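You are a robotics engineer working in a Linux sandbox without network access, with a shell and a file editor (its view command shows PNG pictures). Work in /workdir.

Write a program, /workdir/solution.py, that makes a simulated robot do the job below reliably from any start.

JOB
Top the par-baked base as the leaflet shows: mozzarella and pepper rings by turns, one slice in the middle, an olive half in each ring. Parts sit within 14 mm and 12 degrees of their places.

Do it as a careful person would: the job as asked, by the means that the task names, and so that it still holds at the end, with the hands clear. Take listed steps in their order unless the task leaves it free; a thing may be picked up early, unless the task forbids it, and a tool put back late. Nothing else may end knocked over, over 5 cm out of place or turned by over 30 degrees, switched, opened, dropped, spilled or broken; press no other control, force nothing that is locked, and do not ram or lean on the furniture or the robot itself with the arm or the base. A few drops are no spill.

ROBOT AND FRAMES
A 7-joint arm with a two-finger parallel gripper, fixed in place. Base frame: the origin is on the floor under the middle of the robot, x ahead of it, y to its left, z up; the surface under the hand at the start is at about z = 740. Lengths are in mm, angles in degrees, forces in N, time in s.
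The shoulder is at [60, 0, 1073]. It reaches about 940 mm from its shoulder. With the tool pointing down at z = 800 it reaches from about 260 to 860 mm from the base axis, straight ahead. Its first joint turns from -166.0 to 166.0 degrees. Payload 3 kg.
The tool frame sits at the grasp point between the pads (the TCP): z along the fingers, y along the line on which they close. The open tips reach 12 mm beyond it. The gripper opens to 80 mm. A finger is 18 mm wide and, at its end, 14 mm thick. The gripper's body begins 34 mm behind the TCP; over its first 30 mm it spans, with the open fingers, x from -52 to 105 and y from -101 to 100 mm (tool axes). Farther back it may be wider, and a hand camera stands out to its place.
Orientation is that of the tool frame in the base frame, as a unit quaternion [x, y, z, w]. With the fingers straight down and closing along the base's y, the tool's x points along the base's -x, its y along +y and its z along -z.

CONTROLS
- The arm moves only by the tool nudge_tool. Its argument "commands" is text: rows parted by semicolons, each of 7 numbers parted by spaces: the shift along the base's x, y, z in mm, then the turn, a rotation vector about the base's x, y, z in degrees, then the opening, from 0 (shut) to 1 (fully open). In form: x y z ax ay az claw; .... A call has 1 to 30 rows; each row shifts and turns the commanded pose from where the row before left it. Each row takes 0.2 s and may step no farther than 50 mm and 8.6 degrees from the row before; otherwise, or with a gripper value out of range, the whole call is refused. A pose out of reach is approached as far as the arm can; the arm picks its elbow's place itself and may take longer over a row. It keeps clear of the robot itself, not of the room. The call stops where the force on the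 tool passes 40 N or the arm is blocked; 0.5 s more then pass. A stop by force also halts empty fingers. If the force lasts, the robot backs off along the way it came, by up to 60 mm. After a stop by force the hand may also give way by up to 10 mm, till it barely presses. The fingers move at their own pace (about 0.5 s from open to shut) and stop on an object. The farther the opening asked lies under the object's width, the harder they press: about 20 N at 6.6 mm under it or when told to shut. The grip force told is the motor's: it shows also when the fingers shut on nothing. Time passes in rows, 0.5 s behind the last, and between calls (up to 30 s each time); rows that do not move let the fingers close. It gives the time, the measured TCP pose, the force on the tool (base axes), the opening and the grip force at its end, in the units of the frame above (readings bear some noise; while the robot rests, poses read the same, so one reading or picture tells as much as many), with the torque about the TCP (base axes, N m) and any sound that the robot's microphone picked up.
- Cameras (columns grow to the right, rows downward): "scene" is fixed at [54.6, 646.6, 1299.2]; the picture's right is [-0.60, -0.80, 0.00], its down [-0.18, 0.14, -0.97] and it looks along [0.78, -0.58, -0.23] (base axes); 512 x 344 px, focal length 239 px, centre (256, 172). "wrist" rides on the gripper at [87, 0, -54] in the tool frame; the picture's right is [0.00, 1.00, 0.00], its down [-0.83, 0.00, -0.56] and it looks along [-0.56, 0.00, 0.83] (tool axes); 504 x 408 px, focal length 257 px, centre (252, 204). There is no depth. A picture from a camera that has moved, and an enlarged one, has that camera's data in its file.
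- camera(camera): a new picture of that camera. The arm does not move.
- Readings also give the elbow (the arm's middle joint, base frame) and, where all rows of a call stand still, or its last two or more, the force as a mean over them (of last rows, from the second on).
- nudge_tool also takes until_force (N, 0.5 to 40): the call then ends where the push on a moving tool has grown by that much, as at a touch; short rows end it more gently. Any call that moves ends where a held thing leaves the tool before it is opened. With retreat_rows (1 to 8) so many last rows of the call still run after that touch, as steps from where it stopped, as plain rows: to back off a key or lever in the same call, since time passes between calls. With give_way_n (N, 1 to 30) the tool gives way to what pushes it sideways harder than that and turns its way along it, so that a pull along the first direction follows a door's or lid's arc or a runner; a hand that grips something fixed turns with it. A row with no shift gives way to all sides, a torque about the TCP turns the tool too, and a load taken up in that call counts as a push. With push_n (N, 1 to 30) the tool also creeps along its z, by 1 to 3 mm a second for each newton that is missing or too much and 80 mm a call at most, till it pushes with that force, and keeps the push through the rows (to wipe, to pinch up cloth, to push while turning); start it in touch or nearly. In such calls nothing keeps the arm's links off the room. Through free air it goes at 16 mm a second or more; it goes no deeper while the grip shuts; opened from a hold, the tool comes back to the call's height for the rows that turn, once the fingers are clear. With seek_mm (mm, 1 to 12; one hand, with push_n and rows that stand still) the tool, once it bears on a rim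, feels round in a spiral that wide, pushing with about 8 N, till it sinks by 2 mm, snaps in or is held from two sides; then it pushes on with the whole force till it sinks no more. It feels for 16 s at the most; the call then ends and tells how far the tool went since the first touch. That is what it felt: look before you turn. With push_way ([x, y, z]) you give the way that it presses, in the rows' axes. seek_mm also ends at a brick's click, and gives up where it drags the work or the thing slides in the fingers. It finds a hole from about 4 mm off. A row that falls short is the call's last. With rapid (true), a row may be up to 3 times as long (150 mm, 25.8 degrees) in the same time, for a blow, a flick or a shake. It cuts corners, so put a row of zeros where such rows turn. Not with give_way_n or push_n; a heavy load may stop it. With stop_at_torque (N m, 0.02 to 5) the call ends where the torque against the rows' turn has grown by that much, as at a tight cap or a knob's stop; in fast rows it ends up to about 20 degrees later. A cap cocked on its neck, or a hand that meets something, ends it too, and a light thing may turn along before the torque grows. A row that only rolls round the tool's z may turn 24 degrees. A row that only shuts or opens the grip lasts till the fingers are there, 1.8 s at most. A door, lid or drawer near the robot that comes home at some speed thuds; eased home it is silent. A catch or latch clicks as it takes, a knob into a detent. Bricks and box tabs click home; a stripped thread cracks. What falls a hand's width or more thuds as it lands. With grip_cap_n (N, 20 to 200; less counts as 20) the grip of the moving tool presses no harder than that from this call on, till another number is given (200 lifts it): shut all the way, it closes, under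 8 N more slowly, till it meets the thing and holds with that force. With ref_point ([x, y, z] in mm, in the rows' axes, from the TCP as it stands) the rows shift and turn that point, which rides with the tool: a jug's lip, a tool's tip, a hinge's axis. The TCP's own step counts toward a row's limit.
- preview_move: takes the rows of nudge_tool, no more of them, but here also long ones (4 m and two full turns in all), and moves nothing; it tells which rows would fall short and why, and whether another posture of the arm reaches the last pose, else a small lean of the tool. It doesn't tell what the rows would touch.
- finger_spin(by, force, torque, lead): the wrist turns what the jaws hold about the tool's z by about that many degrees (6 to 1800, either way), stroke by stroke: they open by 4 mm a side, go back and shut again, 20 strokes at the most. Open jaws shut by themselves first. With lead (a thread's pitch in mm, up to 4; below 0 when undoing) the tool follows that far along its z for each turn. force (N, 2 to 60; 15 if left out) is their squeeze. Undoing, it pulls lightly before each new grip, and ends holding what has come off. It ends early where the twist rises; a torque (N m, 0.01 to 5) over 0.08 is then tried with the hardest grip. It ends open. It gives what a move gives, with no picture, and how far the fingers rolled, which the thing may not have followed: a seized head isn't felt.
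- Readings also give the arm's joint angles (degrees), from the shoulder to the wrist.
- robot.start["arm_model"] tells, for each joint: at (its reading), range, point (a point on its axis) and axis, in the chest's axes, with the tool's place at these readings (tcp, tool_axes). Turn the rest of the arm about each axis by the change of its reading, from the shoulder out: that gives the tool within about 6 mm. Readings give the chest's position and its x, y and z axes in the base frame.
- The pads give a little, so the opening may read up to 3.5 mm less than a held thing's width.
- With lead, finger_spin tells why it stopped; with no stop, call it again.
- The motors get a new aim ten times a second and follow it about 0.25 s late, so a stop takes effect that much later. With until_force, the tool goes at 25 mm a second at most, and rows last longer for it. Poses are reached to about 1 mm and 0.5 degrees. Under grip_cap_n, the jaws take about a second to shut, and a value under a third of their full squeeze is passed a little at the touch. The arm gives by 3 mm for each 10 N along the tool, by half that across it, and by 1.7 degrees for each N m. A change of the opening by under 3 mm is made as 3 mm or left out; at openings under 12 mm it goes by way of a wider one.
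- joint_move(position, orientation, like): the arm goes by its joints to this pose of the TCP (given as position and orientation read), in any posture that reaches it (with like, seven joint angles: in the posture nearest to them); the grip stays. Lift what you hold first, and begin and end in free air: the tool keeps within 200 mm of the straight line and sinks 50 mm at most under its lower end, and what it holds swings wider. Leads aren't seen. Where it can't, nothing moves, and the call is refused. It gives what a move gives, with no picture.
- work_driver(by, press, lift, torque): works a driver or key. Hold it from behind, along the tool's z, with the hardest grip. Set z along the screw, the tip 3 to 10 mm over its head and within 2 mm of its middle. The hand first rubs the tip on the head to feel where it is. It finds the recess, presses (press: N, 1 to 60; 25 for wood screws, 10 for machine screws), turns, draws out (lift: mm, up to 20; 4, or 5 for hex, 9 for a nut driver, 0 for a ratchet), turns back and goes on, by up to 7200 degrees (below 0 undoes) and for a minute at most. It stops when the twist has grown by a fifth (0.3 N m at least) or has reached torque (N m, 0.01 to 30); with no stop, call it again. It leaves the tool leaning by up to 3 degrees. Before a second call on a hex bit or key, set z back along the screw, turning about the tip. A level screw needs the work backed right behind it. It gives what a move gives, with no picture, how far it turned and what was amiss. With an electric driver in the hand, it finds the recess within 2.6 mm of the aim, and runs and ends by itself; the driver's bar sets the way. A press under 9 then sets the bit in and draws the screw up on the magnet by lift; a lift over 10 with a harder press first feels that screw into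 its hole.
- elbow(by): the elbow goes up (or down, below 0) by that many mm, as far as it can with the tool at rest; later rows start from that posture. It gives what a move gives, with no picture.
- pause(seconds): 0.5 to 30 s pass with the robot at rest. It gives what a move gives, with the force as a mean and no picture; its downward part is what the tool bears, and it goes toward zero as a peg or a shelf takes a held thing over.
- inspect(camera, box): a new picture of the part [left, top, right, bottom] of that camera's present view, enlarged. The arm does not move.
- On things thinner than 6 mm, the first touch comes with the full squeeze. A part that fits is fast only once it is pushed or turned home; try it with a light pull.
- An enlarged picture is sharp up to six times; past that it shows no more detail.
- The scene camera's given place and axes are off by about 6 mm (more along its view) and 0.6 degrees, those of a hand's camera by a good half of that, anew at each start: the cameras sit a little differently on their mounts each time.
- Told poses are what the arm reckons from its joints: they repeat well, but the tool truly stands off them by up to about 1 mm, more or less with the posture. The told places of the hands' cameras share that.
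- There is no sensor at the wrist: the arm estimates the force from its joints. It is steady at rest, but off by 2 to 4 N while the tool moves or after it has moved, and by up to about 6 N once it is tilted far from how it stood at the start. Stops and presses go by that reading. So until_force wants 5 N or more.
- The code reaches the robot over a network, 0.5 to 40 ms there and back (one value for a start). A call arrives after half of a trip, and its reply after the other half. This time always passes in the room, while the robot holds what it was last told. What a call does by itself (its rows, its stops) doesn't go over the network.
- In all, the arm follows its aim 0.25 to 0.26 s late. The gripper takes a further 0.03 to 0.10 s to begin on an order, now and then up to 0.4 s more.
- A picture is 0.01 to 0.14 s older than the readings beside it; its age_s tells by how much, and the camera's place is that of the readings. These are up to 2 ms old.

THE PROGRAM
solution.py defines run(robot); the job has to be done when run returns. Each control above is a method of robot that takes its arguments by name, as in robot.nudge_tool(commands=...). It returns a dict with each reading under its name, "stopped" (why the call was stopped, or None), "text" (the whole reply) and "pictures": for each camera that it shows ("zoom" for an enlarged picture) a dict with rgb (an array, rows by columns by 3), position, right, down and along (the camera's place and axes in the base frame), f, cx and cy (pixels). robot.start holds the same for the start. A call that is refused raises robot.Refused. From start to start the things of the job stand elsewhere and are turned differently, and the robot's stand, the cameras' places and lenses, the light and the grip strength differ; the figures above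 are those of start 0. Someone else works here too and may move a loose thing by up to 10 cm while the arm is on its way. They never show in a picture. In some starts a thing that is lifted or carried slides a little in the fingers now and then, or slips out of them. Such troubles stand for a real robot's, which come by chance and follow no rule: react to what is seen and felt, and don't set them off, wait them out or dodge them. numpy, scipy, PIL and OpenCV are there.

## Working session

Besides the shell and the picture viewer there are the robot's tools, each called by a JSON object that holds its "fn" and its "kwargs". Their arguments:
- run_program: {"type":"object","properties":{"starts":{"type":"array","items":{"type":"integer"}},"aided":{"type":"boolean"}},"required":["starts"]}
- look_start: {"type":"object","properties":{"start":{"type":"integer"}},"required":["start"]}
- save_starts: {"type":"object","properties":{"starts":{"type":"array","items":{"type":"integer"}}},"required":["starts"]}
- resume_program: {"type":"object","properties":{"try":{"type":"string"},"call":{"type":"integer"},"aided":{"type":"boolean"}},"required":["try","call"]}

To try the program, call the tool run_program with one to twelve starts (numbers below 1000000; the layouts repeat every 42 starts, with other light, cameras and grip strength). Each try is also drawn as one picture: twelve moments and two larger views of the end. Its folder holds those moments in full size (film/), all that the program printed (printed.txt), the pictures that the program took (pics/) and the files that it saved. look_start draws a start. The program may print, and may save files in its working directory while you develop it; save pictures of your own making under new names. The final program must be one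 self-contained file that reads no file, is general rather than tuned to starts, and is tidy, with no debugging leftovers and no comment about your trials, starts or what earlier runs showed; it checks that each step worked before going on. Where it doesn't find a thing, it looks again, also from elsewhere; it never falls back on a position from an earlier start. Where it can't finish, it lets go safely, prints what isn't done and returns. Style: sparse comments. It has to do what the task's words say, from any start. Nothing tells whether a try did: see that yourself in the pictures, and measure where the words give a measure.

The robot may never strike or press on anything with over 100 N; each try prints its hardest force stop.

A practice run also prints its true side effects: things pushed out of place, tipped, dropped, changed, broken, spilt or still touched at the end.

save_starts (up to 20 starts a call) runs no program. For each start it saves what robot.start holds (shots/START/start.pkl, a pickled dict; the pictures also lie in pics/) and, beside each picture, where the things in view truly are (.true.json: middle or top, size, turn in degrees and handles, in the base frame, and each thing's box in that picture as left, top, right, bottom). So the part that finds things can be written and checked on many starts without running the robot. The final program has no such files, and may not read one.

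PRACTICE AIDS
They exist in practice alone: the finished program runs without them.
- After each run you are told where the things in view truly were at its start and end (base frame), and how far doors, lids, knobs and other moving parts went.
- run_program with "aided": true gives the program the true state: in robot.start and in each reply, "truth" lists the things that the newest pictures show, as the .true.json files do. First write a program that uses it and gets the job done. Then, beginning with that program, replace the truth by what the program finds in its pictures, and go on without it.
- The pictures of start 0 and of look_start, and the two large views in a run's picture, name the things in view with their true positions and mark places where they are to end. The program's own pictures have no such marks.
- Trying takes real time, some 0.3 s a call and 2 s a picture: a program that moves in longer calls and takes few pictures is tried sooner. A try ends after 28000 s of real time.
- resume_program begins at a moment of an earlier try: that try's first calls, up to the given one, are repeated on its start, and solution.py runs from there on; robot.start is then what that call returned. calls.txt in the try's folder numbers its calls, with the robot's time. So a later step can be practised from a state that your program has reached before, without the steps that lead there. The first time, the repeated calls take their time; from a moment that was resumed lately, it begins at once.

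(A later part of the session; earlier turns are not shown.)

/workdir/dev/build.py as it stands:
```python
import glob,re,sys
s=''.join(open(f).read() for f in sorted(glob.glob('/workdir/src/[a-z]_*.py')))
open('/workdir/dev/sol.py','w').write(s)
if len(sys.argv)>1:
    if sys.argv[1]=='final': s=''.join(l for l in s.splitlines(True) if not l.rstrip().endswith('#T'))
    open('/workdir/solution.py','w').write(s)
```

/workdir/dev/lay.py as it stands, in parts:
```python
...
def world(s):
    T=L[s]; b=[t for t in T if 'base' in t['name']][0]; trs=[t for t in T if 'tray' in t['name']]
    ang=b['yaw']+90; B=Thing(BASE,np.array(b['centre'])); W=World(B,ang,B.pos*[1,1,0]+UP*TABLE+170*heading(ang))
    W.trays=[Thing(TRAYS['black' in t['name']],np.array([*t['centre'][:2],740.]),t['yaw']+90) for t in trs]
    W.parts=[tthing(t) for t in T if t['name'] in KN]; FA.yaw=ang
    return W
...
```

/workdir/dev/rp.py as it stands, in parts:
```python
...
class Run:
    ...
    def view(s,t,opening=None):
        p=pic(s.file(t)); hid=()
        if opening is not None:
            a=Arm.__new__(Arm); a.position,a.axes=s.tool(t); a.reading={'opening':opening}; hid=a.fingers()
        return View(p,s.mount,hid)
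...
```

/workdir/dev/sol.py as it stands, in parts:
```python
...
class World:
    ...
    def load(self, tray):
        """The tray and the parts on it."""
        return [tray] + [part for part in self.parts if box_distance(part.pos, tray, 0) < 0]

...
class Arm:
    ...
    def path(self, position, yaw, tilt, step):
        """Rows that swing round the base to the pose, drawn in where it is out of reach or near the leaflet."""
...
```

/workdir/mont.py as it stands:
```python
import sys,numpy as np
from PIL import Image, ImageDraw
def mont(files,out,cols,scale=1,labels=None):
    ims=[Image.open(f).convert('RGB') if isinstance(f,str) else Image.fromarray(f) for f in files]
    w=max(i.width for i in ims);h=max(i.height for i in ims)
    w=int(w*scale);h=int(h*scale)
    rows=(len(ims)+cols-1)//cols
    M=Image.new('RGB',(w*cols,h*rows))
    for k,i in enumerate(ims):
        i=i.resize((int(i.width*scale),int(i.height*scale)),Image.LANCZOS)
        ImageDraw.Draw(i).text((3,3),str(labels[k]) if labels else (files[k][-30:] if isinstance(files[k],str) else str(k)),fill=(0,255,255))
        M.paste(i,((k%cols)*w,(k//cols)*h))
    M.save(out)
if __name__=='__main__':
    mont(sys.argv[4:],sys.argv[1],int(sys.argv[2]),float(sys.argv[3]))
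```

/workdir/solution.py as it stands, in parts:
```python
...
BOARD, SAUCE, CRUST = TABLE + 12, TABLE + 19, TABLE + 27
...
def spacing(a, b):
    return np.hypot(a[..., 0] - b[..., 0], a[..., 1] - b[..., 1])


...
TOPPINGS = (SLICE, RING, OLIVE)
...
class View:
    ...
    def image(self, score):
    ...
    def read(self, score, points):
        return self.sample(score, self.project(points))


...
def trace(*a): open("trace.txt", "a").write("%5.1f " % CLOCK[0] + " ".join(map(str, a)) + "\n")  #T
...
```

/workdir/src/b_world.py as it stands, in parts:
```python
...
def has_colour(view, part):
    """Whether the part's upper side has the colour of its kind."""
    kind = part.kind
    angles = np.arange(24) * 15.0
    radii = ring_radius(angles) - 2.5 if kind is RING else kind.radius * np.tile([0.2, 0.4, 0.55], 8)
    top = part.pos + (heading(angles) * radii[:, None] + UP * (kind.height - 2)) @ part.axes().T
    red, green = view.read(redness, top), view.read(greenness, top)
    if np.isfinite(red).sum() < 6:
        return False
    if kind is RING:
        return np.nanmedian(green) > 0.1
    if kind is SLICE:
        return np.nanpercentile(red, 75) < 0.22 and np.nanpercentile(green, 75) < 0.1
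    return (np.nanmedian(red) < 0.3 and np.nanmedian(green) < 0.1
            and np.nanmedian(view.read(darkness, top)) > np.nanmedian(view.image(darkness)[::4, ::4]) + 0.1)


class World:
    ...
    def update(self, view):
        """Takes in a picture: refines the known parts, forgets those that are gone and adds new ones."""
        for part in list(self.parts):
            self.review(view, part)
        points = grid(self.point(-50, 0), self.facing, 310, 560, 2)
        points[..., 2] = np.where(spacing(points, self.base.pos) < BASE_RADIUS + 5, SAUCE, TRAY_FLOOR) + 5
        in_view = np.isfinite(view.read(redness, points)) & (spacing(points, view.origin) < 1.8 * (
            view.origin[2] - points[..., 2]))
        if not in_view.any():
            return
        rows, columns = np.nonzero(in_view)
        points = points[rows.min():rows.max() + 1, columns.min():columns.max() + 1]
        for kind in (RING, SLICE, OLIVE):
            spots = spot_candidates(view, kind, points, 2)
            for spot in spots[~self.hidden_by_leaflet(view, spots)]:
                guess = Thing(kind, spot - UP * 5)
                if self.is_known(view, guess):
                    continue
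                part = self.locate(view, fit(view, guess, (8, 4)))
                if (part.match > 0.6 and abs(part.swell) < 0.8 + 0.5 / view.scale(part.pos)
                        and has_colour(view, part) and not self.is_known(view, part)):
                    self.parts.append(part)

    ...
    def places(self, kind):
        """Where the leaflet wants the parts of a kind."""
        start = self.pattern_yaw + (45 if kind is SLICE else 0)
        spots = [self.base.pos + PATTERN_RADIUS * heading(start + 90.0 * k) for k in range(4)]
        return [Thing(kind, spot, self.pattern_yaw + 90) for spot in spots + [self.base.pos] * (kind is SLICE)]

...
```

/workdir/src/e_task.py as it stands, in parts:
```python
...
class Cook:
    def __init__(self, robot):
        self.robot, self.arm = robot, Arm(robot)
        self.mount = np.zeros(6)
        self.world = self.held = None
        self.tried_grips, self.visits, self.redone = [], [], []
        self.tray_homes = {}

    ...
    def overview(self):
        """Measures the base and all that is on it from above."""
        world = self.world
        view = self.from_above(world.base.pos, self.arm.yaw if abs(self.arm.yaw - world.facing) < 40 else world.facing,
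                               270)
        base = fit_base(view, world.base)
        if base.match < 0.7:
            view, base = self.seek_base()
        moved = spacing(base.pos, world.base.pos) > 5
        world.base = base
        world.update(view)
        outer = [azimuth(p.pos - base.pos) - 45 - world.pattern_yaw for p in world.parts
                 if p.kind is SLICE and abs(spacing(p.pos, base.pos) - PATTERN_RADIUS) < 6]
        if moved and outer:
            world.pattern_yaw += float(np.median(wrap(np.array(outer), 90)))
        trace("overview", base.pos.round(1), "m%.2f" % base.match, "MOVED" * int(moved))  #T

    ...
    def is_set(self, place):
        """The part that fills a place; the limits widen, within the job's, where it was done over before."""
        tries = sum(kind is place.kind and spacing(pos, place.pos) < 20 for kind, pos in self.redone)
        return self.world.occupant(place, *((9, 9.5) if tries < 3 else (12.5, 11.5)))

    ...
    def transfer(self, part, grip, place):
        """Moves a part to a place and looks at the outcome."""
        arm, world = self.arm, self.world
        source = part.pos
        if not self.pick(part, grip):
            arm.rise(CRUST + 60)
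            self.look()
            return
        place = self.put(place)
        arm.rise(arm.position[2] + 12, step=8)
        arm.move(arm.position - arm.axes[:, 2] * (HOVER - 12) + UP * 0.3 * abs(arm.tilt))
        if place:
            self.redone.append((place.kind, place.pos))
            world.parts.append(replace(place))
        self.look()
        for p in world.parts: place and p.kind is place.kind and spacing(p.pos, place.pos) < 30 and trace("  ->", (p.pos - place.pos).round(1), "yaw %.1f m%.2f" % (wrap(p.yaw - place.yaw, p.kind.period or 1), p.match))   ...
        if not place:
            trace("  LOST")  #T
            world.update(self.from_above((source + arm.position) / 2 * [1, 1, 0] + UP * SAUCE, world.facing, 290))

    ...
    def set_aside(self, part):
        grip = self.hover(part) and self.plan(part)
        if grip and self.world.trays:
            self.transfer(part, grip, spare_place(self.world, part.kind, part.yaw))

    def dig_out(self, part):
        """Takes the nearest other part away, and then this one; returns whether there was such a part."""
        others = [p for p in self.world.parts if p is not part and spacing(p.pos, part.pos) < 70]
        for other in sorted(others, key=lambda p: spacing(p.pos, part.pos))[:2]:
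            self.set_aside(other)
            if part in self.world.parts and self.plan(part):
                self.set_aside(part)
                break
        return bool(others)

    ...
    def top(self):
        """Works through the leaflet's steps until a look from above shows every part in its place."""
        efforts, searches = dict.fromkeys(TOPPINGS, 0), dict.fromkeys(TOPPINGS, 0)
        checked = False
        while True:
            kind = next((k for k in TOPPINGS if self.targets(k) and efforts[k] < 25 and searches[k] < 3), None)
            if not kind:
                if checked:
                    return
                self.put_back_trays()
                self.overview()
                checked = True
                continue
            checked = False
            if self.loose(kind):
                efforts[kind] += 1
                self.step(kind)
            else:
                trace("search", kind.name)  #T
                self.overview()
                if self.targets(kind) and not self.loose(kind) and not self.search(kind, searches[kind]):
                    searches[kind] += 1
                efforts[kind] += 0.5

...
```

```bash
cd /workdir/dev; cat /tmp/bash_jobs.1000/632e1abd6d6b/stdout | tail -3; cat > ds2.py <<'E'
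import pickle,numpy as np,sys,cv2
sys.path.insert(0,'/workdir')
from mont import mont
from PIL import Image
D=pickle.load(open('ds.pkl','rb'))
np.set_printoptions(linewidth=200,precision=2,suppress=True)
for k in ('mozzarella slice','pepper ring','olive half'):
    T=[d for d in D if d['kind']==k and d['off']<7]; F=[d for d in D if d['kind']==k and d['off']>=7]
    print(k,len(T),len(F))
    for name,f in (('match',lambda d:d['match']),('ratio',lambda d:d['match']/d['seen']),('swell',lambda d:d['swell']),('d50-im10',lambda d:d['d50']-d['im10']),('d75-im10',lambda d:d['d75']-d['im10']),('d50-im50',lambda d:d['d50']-d['im50']),('red',lambda d:d['red']),('grey',lambda d:d['grey'])):
        if k!='olive half' and name[0]=='d': continue
        print('  %-9s'%name,np.percentile([f(d) for d in T],[0,.5,2,10,50,90,99,100]),np.percentile([f(d) for d in F],[0,10,25,50,75,90,100]))
F=[d for d in D if d['kind']=='olive half' and d['off']>=7]; F.sort(key=lambda d:d['d75']-d['im10'])
def crop(d):
    im=np.array(Image.open(d['f']).convert('RGB')); h=int(26*d['scale']); return cv2.resize(cv2.getRectSubPix(im,(2*h,2*h),tuple(map(float,d['px']))),(100,100))
S=F[::max(1,len(F)//84)][:90]
mont([crop(d) for d in S],'/tmp/m.png',15,1,['%.2f m%.2f'%(d['d75']-d['im10'],d['match']) for d in S])
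E
python3 ds2.py
```

```text
2
4026
mozzarella slice 1881 6
  match     [0.61 0.61 0.64 0.72 0.94 1.   1.   1.  ] [0.61 0.61 0.64 0.79 0.91 0.96 1.  ]
  ratio     [0.64 0.75 0.78 0.86 0.97 1.   1.   1.  ] [0.61 0.61 0.67 0.89 0.98 1.   1.  ]
  swell     [-1.13 -0.88 -0.63 -0.27 -0.    0.3   0.67  0.95] [-0.5  -0.43 -0.34 -0.25  0.16  0.4   0.52]
  red       [-0.01 -0.01 -0.01 -0.    0.01  0.03  0.12  0.13] [-0.03 -0.    0.02  0.03  0.03  0.05  0.06]
  grey      [-0.41 -0.37 -0.33 -0.13 -0.05 -0.01  0.    0.  ] [-0.35 -0.34 -0.27 -0.08 -0.07 -0.07 -0.06]
pepper ring 1021 4
  match     [0.61 0.61 0.64 0.77 1.   1.   1.   1.  ] [1. 1. 1. 1. 1. 1. 1.]
  ratio     [0.64 0.74 0.81 0.94 1.   1.   1.   1.  ] [1. 1. 1. 1. 1. 1. 1.]
  swell     [-0.85 -0.8  -0.64 -0.18  0.36  0.75  0.98  1.13] [-0.29 -0.17  0.01  0.11  0.12  0.13  0.13]
  red       [-0.57 -0.56 -0.54 -0.52 -0.45 -0.36 -0.26 -0.22] [-0.53 -0.53 -0.52 -0.49 -0.44 -0.42 -0.4 ]
  grey      [-0.87 -0.85 -0.81 -0.62 -0.49 -0.36 -0.28 -0.2 ] [-0.5  -0.5  -0.49 -0.42 -0.35 -0.34 -0.33]
olive half 1049 65
  match     [0.61 0.62 0.67 0.86 1.   1.   1.   1.  ] [0.61 0.65 1.   1.   1.   1.   1.  ]
  ratio     [0.64 0.75 0.81 0.92 1.   1.   1.   1.  ] [0.61 0.75 1.   1.   1.   1.   1.  ]
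  swell     [-1.06 -0.73 -0.58 -0.28 -0.02  0.17  0.53  1.26] [-1.44 -0.37 -0.06 -0.04 -0.03  0.01  0.14]
  d50-im10  [0.32 0.53 0.66 0.84 1.1  1.23 1.36 1.42] [0.32 0.93 1.12 1.16 1.18 1.19 1.29]
  d75-im10  [0.67 0.78 0.86 0.99 1.19 1.33 1.45 1.5 ] [0.49 1.05 1.23 1.26 1.28 1.31 1.36]
  d50-im50  [0.11 0.39 0.53 0.7  0.93 1.09 1.16 1.31] [0.21 0.77 0.96 1.01 1.03 1.05 1.1 ]
  red       [0.01 0.02 0.03 0.05 0.08 0.12 0.23 0.24] [-0.    0.05  0.05  0.06  0.07  0.07  0.19]
  grey      [-0.58 -0.55 -0.52 -0.3  -0.16 -0.09 -0.02  0.05] [-0.75 -0.15 -0.14 -0.13 -0.13 -0.12 -0.08]
```

View /tmp/m.png

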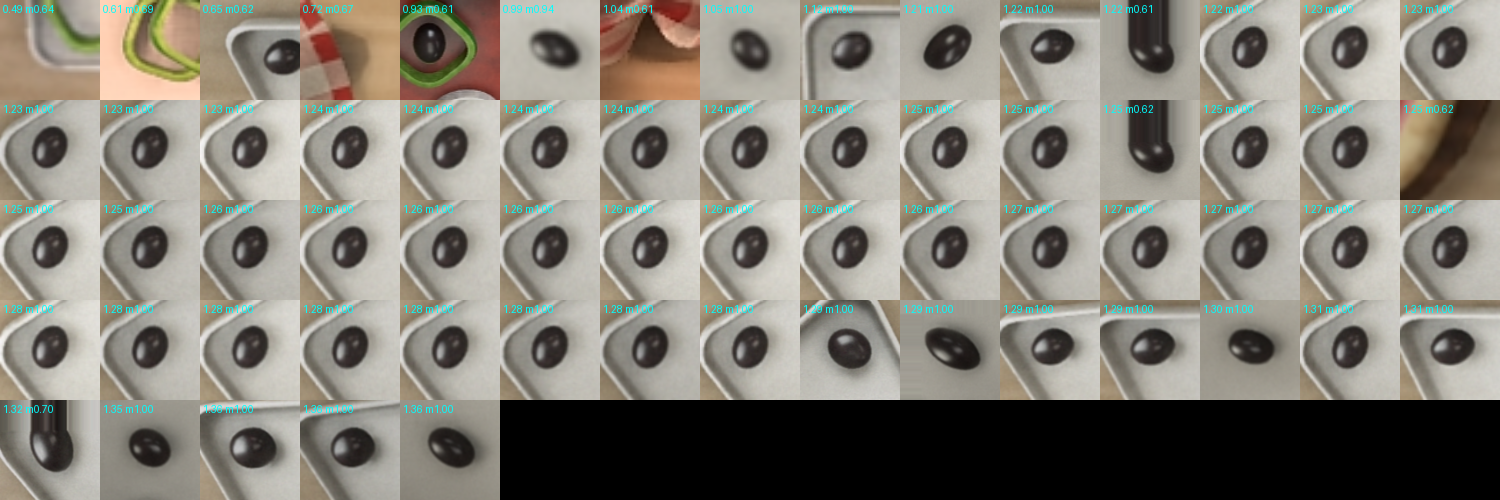

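```bash
cd /workdir; cat > dev/ed.py <<'E'
def sub(f,a,b):
    p='/workdir/src/'+f; s=open(p).read(); assert s.count(a)==1,(f,a,s.count(a)); open(p,'w').write(s.replace(a,b))
E
cd dev; python3 - <<'E'
from ed import sub
sub('b_world.py','''            and np.nanmedian(view.read(darkness, top)) > np.nanmedian(view.image(darkness)[::4, ::4]) + 0.1)''',
'''            and np.nanpercentile(view.read(darkness, top), 75) > np.nanpercentile(view.image(darkness)[::4], 10) + 0.6)''')
sub('b_world.py','if (part.match > 0.6 and abs(part.swell)','if (part.match > max(0.6, 0.72 * part.seen) and abs(part.swell)')
sub('e_task.py','''            self.set_aside(other)
            if part in''','''            if other.match < 0.75 * other.seen and other in self.world.parts:
                self.world.parts.remove(other)
            else:
                self.set_aside(other)
            if part in''')
sub('e_task.py','self.tried_grips, self.visits, self.redone = [], [], []','self.tried_grips, self.visits, self.releases, self.filled = [], [], [], []')
sub('e_task.py','''tries = sum(kind is place.kind and spacing(pos, place.pos) < 20 for kind, pos in self.redone)''','''tries = sum(done.kind is place.kind and spacing(done.pos, place.pos) < 20 for done in self.releases)''')
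sub('e_task.py','''            self.redone.append((place.kind, place.pos))
''','''            self.releases.append(place)
            self.filled += [place] * int(place.pos[2] == SAUCE)
''')
sub('e_task.py','''        trace("overview",''','''        self.filled = [place for kind in TOPPINGS for place in world.places(kind) if self.is_set(place)]
        trace("overview",''')
sub('e_task.py','''        while True:
            kind = next(''','''        while True:
            if not all(map(self.is_set, self.filled)):
                trace("seems unfilled")  #T
                self.overview()
            kind = next(''')
E
python3 build.py dev; awk 'length>120 && !/#T$/' ../solution.py
```

```text
    across, yaw = np.array([*itertools.product(np.arange(-65, 66, 5), middle + wrap(np.array([-90, 90]) + end - middle))]).T
```

{"fn": "run_program", "kwargs": {"starts": [68,72,73,74,75,76,77,78,79,80,81,82]}}

```text
start 68: the program ran to its end; ended at 328 s after 276 calls; force stops 0; side effects: none; picture: runs/026_start68/film.png
truly, at the start (base frame, mm): mozzarella slice middle [629.0, 165.0, 749.0], turned -44.0 degrees; mozzarella slice middle [670.0, 246.0, 749.0], turned 54.0 degrees; mozzarella slice middle [714.0, 166.0, 749.0], turned 10.0 degrees; mozzarella slice middle [756.0, 247.0, 749.0], turned 172.0 degrees; mozzarella slice middle [799.0, 167.0, 749.0], turned -161.0 degrees; green pepper ring middle [806.0, -294.0, 748.0], turned 44.0 degrees; green pepper ring middle [806.0, -374.0, 748.0], turned 92.0 degrees; green pepper ring middle [726.0, -294.0, 748.0], turned 25.0 degrees; green pepper ring middle [726.0, -374.0, 748.0], turned 17.0 degrees; black olive half middle [663.0, -298.0, 749.0], turned 178.0 degrees; black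 olive half middle [657.0, -351.0, 749.0], turned 55.0 degrees; black olive half middle [598.0, -301.0, 749.0], turned 105.0 degrees; black olive half middle [607.0, -403.0, 749.0], turned -56.0 degrees
truly, at the end (base frame, mm): mozzarella slice middle [766.0, -123.0, 764.0], turned -98.0 degrees; mozzarella slice middle [766.0, -15.0, 764.0], turned 34.0 degrees; mozzarella slice middle [711.0, -68.0, 764.0], turned -5.0 degrees; mozzarella slice middle [656.0, -123.0, 764.0], turned 165.0 degrees; mozzarella slice middle [659.0, -15.0, 764.0], turned 146.0 degrees; green pepper ring middle [788.0, -67.0, 763.0], turned 90.0 degrees; green pepper ring middle [712.0, -144.0, 763.0], turned 0.0 degrees; green pepper ring middle [711.0, 7.0, 763.0], turned 91.0 degrees; green pepper ring middle [637.0, -70.0, 763.0], turned 2.0 degrees; black olive half middle [711.0, 6.0, 764.0], turned -89.0 degrees; black olive half middle [788.0, -69.0, 764.0], turned 92.0 degrees; black olive half middle [636.0, -69.0, 764.0], turned 88.0 degrees; black olive half middle [712.0, -145.0, 764.0], turned -90.0 degrees; par-baked base middle [712.0, -70.0, 759.0], turned -90.0 degrees; round serving board middle [712.0, -70.0, 746.0], turned -90.0 degrees; black tray middle [713.0, 206.0, 745.0], turned -89.0 degrees

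start 72: the program ran to its end; ended at 348 s after 290 calls; force stops 0; side effects: none; picture: runs/026_start72/film.png
truly, at the start (base frame, mm): mozzarella slice middle [635.0, 203.0, 749.0], turned -45.0 degrees; mozzarella slice middle [677.0, 283.0, 749.0], turned 53.0 degrees; mozzarella slice middle [720.0, 203.0, 749.0], turned 9.0 degrees; mozzarella slice middle [763.0, 283.0, 749.0], turned 171.0 degrees; mozzarella slice middle [805.0, 202.0, 749.0], turned -162.0 degrees; green pepper ring middle [816.0, -237.0, 748.0], turned -25.0 degrees; green pepper ring middle [810.0, -334.0, 748.0], turned 93.0 degrees; green pepper ring middle [729.0, -256.0, 748.0], turned 26.0 degrees; green pepper ring middle [730.0, -336.0, 748.0], turned 18.0 degrees; black olive half middle [666.0, -261.0, 749.0], turned 179.0 degrees; black olive half middle [667.0, -331.0, 749.0], turned 169.0 degrees; black olive half middle [608.0, -228.0, 749.0], turned 13.0 degrees; black olive half middle [607.0, -329.0, 749.0], turned -110.0 degrees
truly, at the end (base frame, mm): mozzarella slice middle [712.0, -20.0, 764.0], turned -57.0 degrees; mozzarella slice middle [767.0, 34.0, 764.0], turned 34.0 degrees; mozzarella slice middle [767.0, -72.0, 764.0], turned -43.0 degrees; mozzarella slice middle [659.0, -74.0, 764.0], turned 148.0 degrees; mozzarella slice middle [661.0, 34.0, 764.0], turned 147.0 degrees; green pepper ring middle [714.0, -97.0, 763.0], turned 0.0 degrees; green pepper ring middle [789.0, -18.0, 763.0], turned 90.0 degrees; green pepper ring middle [712.0, 55.0, 763.0], turned 91.0 degrees; green pepper ring middle [639.0, -21.0, 763.0], turned 0.0 degrees; black olive half middle [713.0, 55.0, 764.0], turned -90.0 degrees; black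 olive half middle [790.0, -18.0, 764.0], turned -88.0 degrees; black olive half middle [715.0, -97.0, 764.0], turned 89.0 degrees; black olive half middle [640.0, -22.0, 764.0], turned -91.0 degrees; par-baked base middle [712.0, -20.0, 759.0], turned -90.0 degrees; round serving board middle [712.0, -20.0, 746.0], turned -90.0 degrees

start 73: the program ran to its end; ended at 333 s after 287 calls; force stops 0; side effects: none; picture: runs/026_start73/film.png
truly, at the start (base frame, mm): mozzarella slice middle [585.0, 262.0, 749.0], turned -42.0 degrees; mozzarella slice middle [624.0, 343.0, 749.0], turned 56.0 degrees; mozzarella slice middle [670.0, 265.0, 749.0], turned 12.0 degrees; mozzarella slice middle [709.0, 347.0, 749.0], turned 174.0 degrees; mozzarella slice middle [755.0, 269.0, 749.0], turned -159.0 degrees; green pepper ring middle [772.0, -174.0, 748.0], turned -48.0 degrees; green pepper ring middle [754.0, -275.0, 748.0], turned 89.0 degrees; green pepper ring middle [678.0, -191.0, 748.0], turned 23.0 degrees; green pepper ring middle [674.0, -271.0, 748.0], turned 14.0 degrees; black olive half middle [614.0, -193.0, 749.0], turned 176.0 degrees; black olive half middle [588.0, -348.0, 745.0], turned 13.0 degrees; black olive half middle [574.0, -223.0, 749.0], turned -73.0 degrees; black olive half middle [554.0, -267.0, 749.0], turned -109.0 degrees; par-baked base middle [662.0, 30.0, 759.0], turned -90.0 degrees; round serving board middle [662.0, 30.0, 746.0], turned -90.0 degrees; white tray middle [671.0, -231.0, 745.0], turned -92.0 degrees
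truly, at the end (base frame, mm): mozzarella slice middle [717.0, -22.0, 764.0], turned -100.0 degrees; mozzarella slice middle [715.0, 85.0, 764.0], turned 42.0 degrees; mozzarella slice middle [662.0, 31.0, 764.0], turned -2.0 degrees; mozzarella slice middle [609.0, -24.0, 764.0], turned 152.0 degrees; mozzarella slice middle [609.0, 83.0, 764.0], turned 142.0 degrees; green pepper ring middle [663.0, -44.0, 763.0], turned 1.0 degrees; green pepper ring middle [586.0, 30.0, 763.0], turned 92.0 degrees; green pepper ring middle [661.0, 107.0, 763.0], turned 91.0 degrees; green pepper ring middle [739.0, 32.0, 763.0], turned 0.0 degrees; black olive half middle [662.0, 106.0, 764.0], turned -89.0 degrees; black olive half middle [586.0, 29.0, 764.0], turned 91.0 degrees; black olive half middle [739.0, 31.0, 764.0], turned -88.0 degrees; black olive half middle [664.0, -44.0, 764.0], turned -89.0 degrees; par-baked base middle [662.0, 30.0, 759.0], turned -90.0 degrees; round serving board middle [662.0, 30.0, 746.0], turned -90.0 degrees; white tray middle [671.0, -231.0, 745.0], turned -92.0 degrees

start 74: the program ran to its end; ended at 338 s after 284 calls; force stops 0; side effects: none; picture: runs/026_start74/film.png
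truly, at the start (base frame, mm): mozzarella slice middle [647.0, 309.0, 749.0], turned -41.0 degrees; mozzarella slice middle [683.0, 391.0, 749.0], turned 57.0 degrees; mozzarella slice middle [732.0, 314.0, 749.0], turned 13.0 degrees; mozzarella slice middle [795.0, 396.0, 749.0], turned 106.0 degrees; mozzarella slice middle [816.0, 320.0, 749.0], turned -158.0 degrees; green pepper ring middle [802.0, -150.0, 748.0], turned 44.0 degrees; green pepper ring middle [823.0, -251.0, 748.0], turned -20.0 degrees; green pepper ring middle [722.0, -150.0, 748.0], turned 26.0 degrees; green pepper ring middle [716.0, -242.0, 748.0], turned -81.0 degrees; black olive half middle [659.0, -155.0, 749.0], turned 178.0 degrees; black olive half middle [652.0, -296.0, 745.0], turned 144.0 degrees; black olive half middle [598.0, -193.0, 749.0], turned -118.0 degrees; black olive half middle [625.0, -244.0, 749.0], turned -175.0 degrees; white tray middle [717.0, -190.0, 745.0], turned -90.0 degrees
truly, at the end (base frame, mm): mozzarella slice middle [766.0, 26.0, 764.0], turned -105.0 degrees; mozzarella slice middle [713.0, 79.0, 764.0], turned 41.0 degrees; mozzarella slice middle [660.0, 24.0, 764.0], turned -11.0 degrees; mozzarella slice middle [659.0, 135.0, 764.0], turned 39.0 degrees; mozzarella slice middle [766.0, 133.0, 764.0], turned 37.0 degrees; green pepper ring middle [712.0, 156.0, 763.0], turned 0.0 degrees; green pepper ring middle [714.0, 4.0, 763.0], turned 0.0 degrees; green pepper ring middle [790.0, 79.0, 763.0], turned 90.0 degrees; green pepper ring middle [637.0, 79.0, 763.0], turned -91.0 degrees; black olive half middle [789.0, 79.0, 764.0], turned -87.0 degrees; black olive half middle [714.0, 4.0, 764.0], turned 90.0 degrees; black olive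 half middle [638.0, 79.0, 764.0], turned -90.0 degrees; black olive half middle [713.0, 155.0, 764.0], turned -88.0 degrees; par-baked base middle [712.0, 80.0, 759.0], turned -90.0 degrees; round serving board middle [712.0, 80.0, 746.0], turned -90.0 degrees; white tray middle [717.0, -190.0, 745.0], turned -90.0 degrees

start 75: the program ran to its end; ended at 291 s after 246 calls; force stops 0; side effects: none; picture: runs/026_start75/film.png
truly, at the start (base frame, mm): mozzarella slice middle [579.0, 215.0, 749.0], turned -42.0 degrees; mozzarella slice middle [618.0, 297.0, 749.0], turned 56.0 degrees; mozzarella slice middle [664.0, 219.0, 749.0], turned 12.0 degrees; mozzarella slice middle [704.0, 301.0, 749.0], turned 174.0 degrees; mozzarella slice middle [749.0, 223.0, 749.0], turned -159.0 degrees; green pepper ring middle [766.0, -248.0, 748.0], turned 41.0 degrees; green pepper ring middle [761.0, -328.0, 748.0], turned 89.0 degrees; green pepper ring middle [686.0, -244.0, 748.0], turned 22.0 degrees; green pepper ring middle [682.0, -324.0, 748.0], turned 14.0 degrees; black olive half middle [623.0, -245.0, 749.0], turned 175.0 degrees; black olive half middle [619.0, -315.0, 749.0], turned 165.0 degrees; black olive half middle [581.0, -243.0, 749.0], turned 163.0 degrees; black olive half middle [578.0, -289.0, 749.0], turned -89.0 degrees; par-baked base middle [662.0, -20.0, 759.0], turned -90.0 degrees; round serving board middle [662.0, -20.0, 746.0], turned -90.0 degrees; white tray middle [679.0, -283.0, 745.0], turned -93.0 degrees
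truly, at the end (base frame, mm): mozzarella slice middle [715.0, 34.0, 764.0], turned -34.0 degrees; mozzarella slice middle [717.0, -73.0, 764.0], turned -11.0 degrees; mozzarella slice middle [661.0, -20.0, 764.0], turned -4.0 degrees; mozzarella slice middle [608.0, -73.0, 764.0], turned 166.0 degrees; mozzarella slice middle [608.0, 35.0, 764.0], turned 146.0 degrees; green pepper ring middle [662.0, 57.0, 763.0], turned 89.0 degrees; green pepper ring middle [738.0, -20.0, 763.0], turned 90.0 degrees; green pepper ring middle [586.0, -19.0, 763.0], turned 90.0 degrees; green pepper ring middle [661.0, -97.0, 763.0], turned -1.0 degrees; black olive half middle [662.0, 56.0, 764.0], turned -90.0 degrees; black olive half middle [736.0, -23.0, 764.0], turned -93.0 degrees; black olive half middle [586.0, -20.0, 764.0], turned -92.0 degrees; black olive half middle [662.0, -97.0, 764.0], turned -90.0 degrees; par-baked base middle [662.0, -20.0, 759.0], turned -90.0 degrees; round serving board middle [662.0, -20.0, 746.0], turned -90.0 degrees; black tray middle [663.0, 259.0, 745.0], turned -87.0 degrees

start 76: the program ran to its end; ended at 289 s after 243 calls; force stops 0; side effects: none; picture: runs/026_start76/film.png
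truly, at the start (base frame, mm): mozzarella slice middle [573.0, 254.0, 749.0], turned -45.0 degrees; mozzarella slice middle [615.0, 334.0, 749.0], turned 52.0 degrees; mozzarella slice middle [658.0, 253.0, 749.0], turned 9.0 degrees; mozzarella slice middle [701.0, 333.0, 749.0], turned 171.0 degrees; mozzarella slice middle [743.0, 252.0, 749.0], turned -162.0 degrees; green pepper ring middle [767.0, -218.0, 748.0], turned 42.0 degrees; green pepper ring middle [764.0, -298.0, 748.0], turned 89.0 degrees; green pepper ring middle [687.0, -215.0, 748.0], turned 23.0 degrees; green pepper ring middle [684.0, -295.0, 748.0], turned 14.0 degrees; black olive half middle [624.0, -217.0, 749.0], turned 176.0 degrees; black olive half middle [621.0, -287.0, 749.0], turned 166.0 degrees; black olive half middle [582.0, -215.0, 749.0], turned 164.0 degrees; black olive half middle [579.0, -285.0, 749.0], turned 163.0 degrees; white tray middle [680.0, -254.0, 745.0], turned -92.0 degrees; par-baked base middle [662.0, 30.0, 759.0], turned -90.0 degrees; round serving board middle [662.0, 30.0, 746.0], turned -90.0 degrees
truly, at the end (base frame, mm): mozzarella slice middle [661.0, 28.0, 764.0], turned -67.0 degrees; mozzarella slice middle [718.0, 83.0, 764.0], turned 38.0 degrees; mozzarella slice middle [716.0, -25.0, 764.0], turned -56.0 degrees; mozzarella slice middle [608.0, -26.0, 764.0], turned 154.0 degrees; mozzarella slice middle [609.0, 82.0, 764.0], turned 130.0 degrees; green pepper ring middle [663.0, 106.0, 763.0], turned 90.0 degrees; green pepper ring middle [588.0, 30.0, 763.0], turned 90.0 degrees; green pepper ring middle [663.0, -46.0, 763.0], turned 90.0 degrees; green pepper ring middle [740.0, 30.0, 763.0], turned 0.0 degrees; black olive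 half middle [663.0, 105.0, 764.0], turned -90.0 degrees; black olive half middle [740.0, 29.0, 764.0], turned -91.0 degrees; black olive half middle [662.0, -47.0, 764.0], turned -91.0 degrees; black olive half middle [588.0, 29.0, 764.0], turned -92.0 degrees; par-baked base middle [662.0, 30.0, 759.0], turned -90.0 degrees; round serving board middle [662.0, 30.0, 746.0], turned -90.0 degrees; black tray middle [658.0, 293.0, 745.0], turned -91.0 degrees

start 77: the program ran to its end; ended at 296 s after 246 calls; force stops 0; side effects: none; picture: runs/026_start77/film.png
truly, at the start (base frame, mm): mozzarella slice middle [575.0, 213.0, 749.0], turned -97.0 degrees; mozzarella slice middle [627.0, 302.0, 749.0], turned 55.0 degrees; mozzarella slice middle [685.0, 224.0, 749.0], turned -166.0 degrees; mozzarella slice middle [713.0, 305.0, 749.0], turned 173.0 degrees; mozzarella slice middle [758.0, 227.0, 749.0], turned -160.0 degrees; green pepper ring middle [752.0, -250.0, 748.0], turned 44.0 degrees; green pepper ring middle [752.0, -330.0, 748.0], turned 92.0 degrees; green pepper ring middle [672.0, -250.0, 748.0], turned 26.0 degrees; green pepper ring middle [672.0, -330.0, 748.0], turned 17.0 degrees; black olive half middle [609.0, -255.0, 749.0], turned 178.0 degrees; black olive half middle [609.0, -325.0, 749.0], turned 168.0 degrees; black olive half middle [567.0, -219.0, 749.0], turned -71.0 degrees; black olive half middle [567.0, -336.0, 749.0], turned -47.0 degrees; white tray middle [667.0, -290.0, 745.0], turned -90.0 degrees
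truly, at the end (base frame, mm): mozzarella slice middle [714.0, 35.0, 764.0], turned -110.0 degrees; mozzarella slice middle [608.0, 33.0, 764.0], turned 12.0 degrees; mozzarella slice middle [717.0, -73.0, 764.0], turned 135.0 degrees; mozzarella slice middle [608.0, -74.0, 764.0], turned 151.0 degrees; mozzarella slice middle [662.0, -20.0, 764.0], turned -169.0 degrees; green pepper ring middle [662.0, 58.0, 763.0], turned 91.0 degrees; green pepper ring middle [585.0, -20.0, 763.0], turned 91.0 degrees; green pepper ring middle [738.0, -18.0, 763.0], turned 92.0 degrees; green pepper ring middle [663.0, -96.0, 763.0], turned 1.0 degrees; black olive half middle [737.0, -18.0, 764.0], turned -87.0 degrees; black olive half middle [660.0, 58.0, 764.0], turned -88.0 degrees; black olive half middle [662.0, -97.0, 764.0], turned -88.0 degrees; black olive half middle [584.0, -19.0, 764.0], turned -88.0 degrees; par-baked base middle [662.0, -20.0, 759.0], turned -90.0 degrees; round serving board middle [662.0, -20.0, 746.0], turned -90.0 degrees; white tray middle [667.0, -290.0, 745.0], turned -90.0 degrees

start 78: the program ran to its end; ended at 315 s after 264 calls; force stops 0; side effects: none; picture: runs/026_start78/film.png
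truly, at the start (base frame, mm): mozzarella slice middle [572.0, 322.0, 749.0], turned -46.0 degrees; mozzarella slice middle [615.0, 401.0, 749.0], turned 52.0 degrees; mozzarella slice middle [657.0, 320.0, 749.0], turned 8.0 degrees; mozzarella slice middle [742.0, 319.0, 749.0], turned -163.0 degrees; green pepper ring middle [758.0, -167.0, 748.0], turned 46.0 degrees; green pepper ring middle [760.0, -247.0, 748.0], turned 93.0 degrees; green pepper ring middle [678.0, -169.0, 748.0], turned 27.0 degrees; green pepper ring middle [680.0, -249.0, 748.0], turned 19.0 degrees; black olive half middle [616.0, -204.0, 749.0], turned -149.0 degrees; black olive half middle [617.0, -246.0, 749.0], turned 170.0 degrees; black olive half middle [582.0, -132.0, 749.0], turned -50.0 degrees; black olive half middle [575.0, -247.0, 749.0], turned 167.0 degrees; white tray middle [674.0, -209.0, 745.0], turned -88.0 degrees
truly, at the end (base frame, mm): mozzarella slice middle [716.0, 26.0, 764.0], turned -112.0 degrees; mozzarella slice middle [664.0, 79.0, 764.0], turned 25.0 degrees; mozzarella slice middle [608.0, 130.0, 764.0], turned -58.0 degrees; mozzarella slice middle [610.0, 24.0, 764.0], turned 142.0 degrees; mozzarella slice middle [715.0, 134.0, 764.0], turned -168.0 degrees; green pepper ring middle [661.0, 156.0, 763.0], turned 92.0 degrees; green pepper ring middle [586.0, 78.0, 763.0], turned 92.0 degrees; green pepper ring middle [740.0, 82.0, 763.0], turned 91.0 degrees; green pepper ring middle [665.0, 4.0, 763.0], turned 2.0 degrees; black olive half middle [660.0, 157.0, 764.0], turned -88.0 degrees; black olive half middle [739.0, 83.0, 764.0], turned -86.0 degrees; black olive half middle [663.0, 4.0, 764.0], turned 92.0 degrees; black olive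 half middle [585.0, 77.0, 764.0], turned -90.0 degrees; par-baked base middle [662.0, 80.0, 759.0], turned -90.0 degrees; round serving board middle [662.0, 80.0, 746.0], turned -90.0 degrees; white tray middle [674.0, -209.0, 745.0], turned -88.0 degrees

start 79: the program ran to its end; ended at 311 s after 271 calls; force stops 0; side effects: none; picture: runs/026_start79/film.png
truly, at the start (base frame, mm): mozzarella slice middle [590.0, 199.0, 749.0], turned -40.0 degrees; mozzarella slice middle [603.0, 277.0, 749.0], turned -70.0 degrees; mozzarella slice middle [674.0, 207.0, 749.0], turned 14.0 degrees; mozzarella slice middle [710.0, 290.0, 749.0], turned 176.0 degrees; mozzarella slice middle [747.0, 220.0, 749.0], turned -2.0 degrees; green pepper ring middle [752.0, -250.0, 748.0], turned 45.0 degrees; green pepper ring middle [752.0, -330.0, 748.0], turned 92.0 degrees; green pepper ring middle [672.0, -250.0, 748.0], turned 26.0 degrees; green pepper ring middle [672.0, -330.0, 748.0], turned 17.0 degrees; black olive half middle [596.0, -399.0, 745.0], turned -169.0 degrees; black olive half middle [546.0, -303.0, 749.0], turned 30.0 degrees; black tray middle [671.0, 247.0, 745.0], turned -85.0 degrees
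truly, at the end (base frame, mm): mozzarella slice middle [715.0, -74.0, 764.0], turned -100.0 degrees; mozzarella slice middle [717.0, 32.0, 764.0], turned -98.0 degrees; mozzarella slice middle [663.0, -22.0, 764.0], turned 0.0 degrees; mozzarella slice middle [608.0, -76.0, 764.0], turned 161.0 degrees; mozzarella slice middle [610.0, 32.0, 764.0], turned -62.0 degrees; green pepper ring middle [664.0, 55.0, 763.0], turned 91.0 degrees; green pepper ring middle [588.0, -21.0, 763.0], turned 91.0 degrees; green pepper ring middle [740.0, -21.0, 763.0], turned 91.0 degrees; green pepper ring middle [663.0, -97.0, 763.0], turned 0.0 degrees; black olive half middle [664.0, 56.0, 764.0], turned -88.0 degrees; black olive half middle [665.0, -97.0, 764.0], turned -88.0 degrees; black olive half middle [741.0, -19.0, 764.0], turned -87.0 degrees; black olive half middle [590.0, -20.0, 764.0], turned 90.0 degrees; par-baked base middle [662.0, -20.0, 759.0], turned -90.0 degrees; round serving board middle [662.0, -20.0, 746.0], turned -90.0 degrees; black tray middle [671.0, 247.0, 745.0], turned -85.0 degrees

start 80: the program ran to its end; ended at 518 s after 439 calls; force stops 0; side effects: none; picture: runs/026_start80/film.png
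truly, at the start (base frame, mm): mozzarella slice middle [589.0, 305.0, 749.0], turned -46.0 degrees; mozzarella slice middle [632.0, 384.0, 749.0], turned 52.0 degrees; mozzarella slice middle [674.0, 304.0, 749.0], turned 9.0 degrees; mozzarella slice middle [718.0, 384.0, 749.0], turned 171.0 degrees; mozzarella slice middle [759.0, 303.0, 749.0], turned -162.0 degrees; green pepper ring middle [752.0, -150.0, 748.0], turned 44.0 degrees; green pepper ring middle [752.0, -230.0, 748.0], turned 92.0 degrees; green pepper ring middle [672.0, -150.0, 748.0], turned 26.0 degrees; green pepper ring middle [672.0, -230.0, 748.0], turned 17.0 degrees; black olive half middle [609.0, -155.0, 749.0], turned 178.0 degrees; black olive half middle [612.0, -249.0, 749.0], turned -140.0 degrees; black olive half middle [567.0, -155.0, 749.0], turned 167.0 degrees; black olive half middle [567.0, -225.0, 749.0], turned 165.0 degrees
truly, at the end (base frame, mm): mozzarella slice middle [712.0, 27.0, 764.0], turned -84.0 degrees; mozzarella slice middle [608.0, 352.0, 749.0], turned 60.0 degrees; mozzarella slice middle [660.0, 277.0, 749.0], turned 16.0 degrees; mozzarella slice middle [693.0, 363.0, 749.0], turned 177.0 degrees; mozzarella slice middle [744.0, 288.0, 749.0], turned -156.0 degrees; green pepper ring middle [759.0, -154.0, 748.0], turned 44.0 degrees; green pepper ring middle [759.0, -234.0, 748.0], turned 92.0 degrees; green pepper ring middle [679.0, -154.0, 748.0], turned 25.0 degrees; green pepper ring middle [679.0, -234.0, 748.0], turned 17.0 degrees; black olive half middle [616.0, -159.0, 749.0], turned 178.0 degrees; black olive half middle [619.0, -253.0, 749.0], turned -140.0 degrees; black olive half middle [574.0, -158.0, 749.0], turned 166.0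 degrees; black olive half middle [574.0, -228.0, 749.0], turned 165.0 degrees; par-baked base middle [662.0, 80.0, 759.0], turned -90.0 degrees; round serving board middle [662.0, 80.0, 746.0], turned -90.0 degrees; white tray middle [674.0, -194.0, 745.0], turned -90.0 degrees
Not done: 4 x mozzarella slice not in place.
Not done: 4 x pepper ring not in place.
Not done: 4 x olive half not in place.

start 81: the program ran to its end; ended at 310 s after 259 calls; force stops 0; side effects: none; picture: runs/026_start81/film.png
truly, at the start (base frame, mm): mozzarella slice middle [637.0, 171.0, 749.0], turned -41.0 degrees; mozzarella slice middle [673.0, 254.0, 749.0], turned 57.0 degrees; mozzarella slice middle [722.0, 177.0, 749.0], turned 13.0 degrees; mozzarella slice middle [759.0, 260.0, 749.0], turned 175.0 degrees; mozzarella slice middle [807.0, 184.0, 749.0], turned -158.0 degrees; green pepper ring middle [800.0, -305.0, 748.0], turned 46.0 degrees; green pepper ring middle [802.0, -385.0, 748.0], turned 93.0 degrees; green pepper ring middle [720.0, -307.0, 748.0], turned 27.0 degrees; green pepper ring middle [722.0, -387.0, 748.0], turned 18.0 degrees; black olive half middle [657.0, -313.0, 749.0], turned 179.0 degrees; black olive half middle [659.0, -383.0, 749.0], turned 169.0 degrees; black olive half middle [629.0, -278.0, 749.0], turned -148.0 degrees; black olive half middle [617.0, -384.0, 749.0], turned 167.0 degrees; par-baked base middle [712.0, -70.0, 759.0], turned -90.0 degrees; round serving board middle [712.0, -70.0, 746.0], turned -90.0 degrees; white tray middle [716.0, -347.0, 745.0], turned -89.0 degrees
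truly, at the end (base frame, mm): mozzarella slice middle [712.0, -71.0, 764.0], turned -56.0 degrees; mozzarella slice middle [767.0, -16.0, 764.0], turned 42.0 degrees; mozzarella slice middle [768.0, -125.0, 764.0], turned -43.0 degrees; mozzarella slice middle [659.0, -124.0, 764.0], turned 125.0 degrees; mozzarella slice middle [659.0, -16.0, 764.0], turned 149.0 degrees; green pepper ring middle [790.0, -70.0, 763.0], turned 90.0 degrees; green pepper ring middle [711.0, -144.0, 763.0], turned 90.0 degrees; green pepper ring middle [715.0, 6.0, 763.0], turned 90.0 degrees; green pepper ring middle [637.0, -70.0, 763.0], turned 0.0 degrees; black olive half middle [715.0, 7.0, 764.0], turned -90.0 degrees; black olive half middle [791.0, -70.0, 764.0], turned -88.0 degrees; black olive half middle [713.0, -144.0, 764.0], turned -92.0 degrees; black olive half middle [639.0, -70.0, 764.0], turned -92.0 degrees; par-baked base middle [712.0, -70.0, 759.0], turned -90.0 degrees; round serving board middle [712.0, -70.0, 746.0], turned -90.0 degrees

start 82: the program ran to its end; ended at 311 s after 262 calls; force stops 0; side effects: none; picture: runs/026_start82/film.png
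truly, at the start (base frame, mm): mozzarella slice middle [583.0, 206.0, 749.0], turned -43.0 degrees; mozzarella slice middle [622.0, 288.0, 749.0], turned 55.0 degrees; mozzarella slice middle [668.0, 209.0, 749.0], turned 12.0 degrees; mozzarella slice middle [707.0, 291.0, 749.0], turned 173.0 degrees; mozzarella slice middle [753.0, 213.0, 749.0], turned -160.0 degrees; green pepper ring middle [774.0, -224.0, 748.0], turned -44.0 degrees; green pepper ring middle [759.0, -338.0, 748.0], turned -135.0 degrees; green pepper ring middle [672.0, -250.0, 748.0], turned 26.0 degrees; green pepper ring middle [672.0, -330.0, 748.0], turned 17.0 degrees; black olive half middle [609.0, -255.0, 749.0], turned 178.0 degrees; black olive half middle [609.0, -361.0, 749.0], turned -116.0 degrees; black olive half middle [545.0, -281.0, 749.0], turned 53.0 degrees; black olive half middle [567.0, -325.0, 749.0], turned 165.0 degrees
truly, at the end (base frame, mm): mozzarella slice middle [716.0, -74.0, 764.0], turned -110.0 degrees; mozzarella slice middle [661.0, -19.0, 764.0], turned 33.0 degrees; mozzarella slice middle [715.0, 35.0, 764.0], turned -17.0 degrees; mozzarella slice middle [606.0, -73.0, 764.0], turned 158.0 degrees; mozzarella slice middle [609.0, 34.0, 764.0], turned 147.0 degrees; green pepper ring middle [661.0, -95.0, 763.0], turned 1.0 degrees; green pepper ring middle [738.0, -20.0, 763.0], turned -90.0 degrees; green pepper ring middle [662.0, 58.0, 763.0], turned 90.0 degrees; green pepper ring middle [587.0, -21.0, 763.0], turned 0.0 degrees; black olive half middle [661.0, 57.0, 764.0], turned -90.0 degrees; black olive half middle [586.0, -21.0, 764.0], turned -91.0 degrees; black olive half middle [661.0, -92.0, 764.0], turned 86.0 degrees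; black olive half middle [736.0, -19.0, 764.0], turned -89.0 degrees; par-baked base middle [662.0, -20.0, 759.0], turned -90.0 degrees; round serving board middle [662.0, -20.0, 746.0], turned -90.0 degrees; black tray middle [666.0, 249.0, 745.0], turned -88.0 degrees
```

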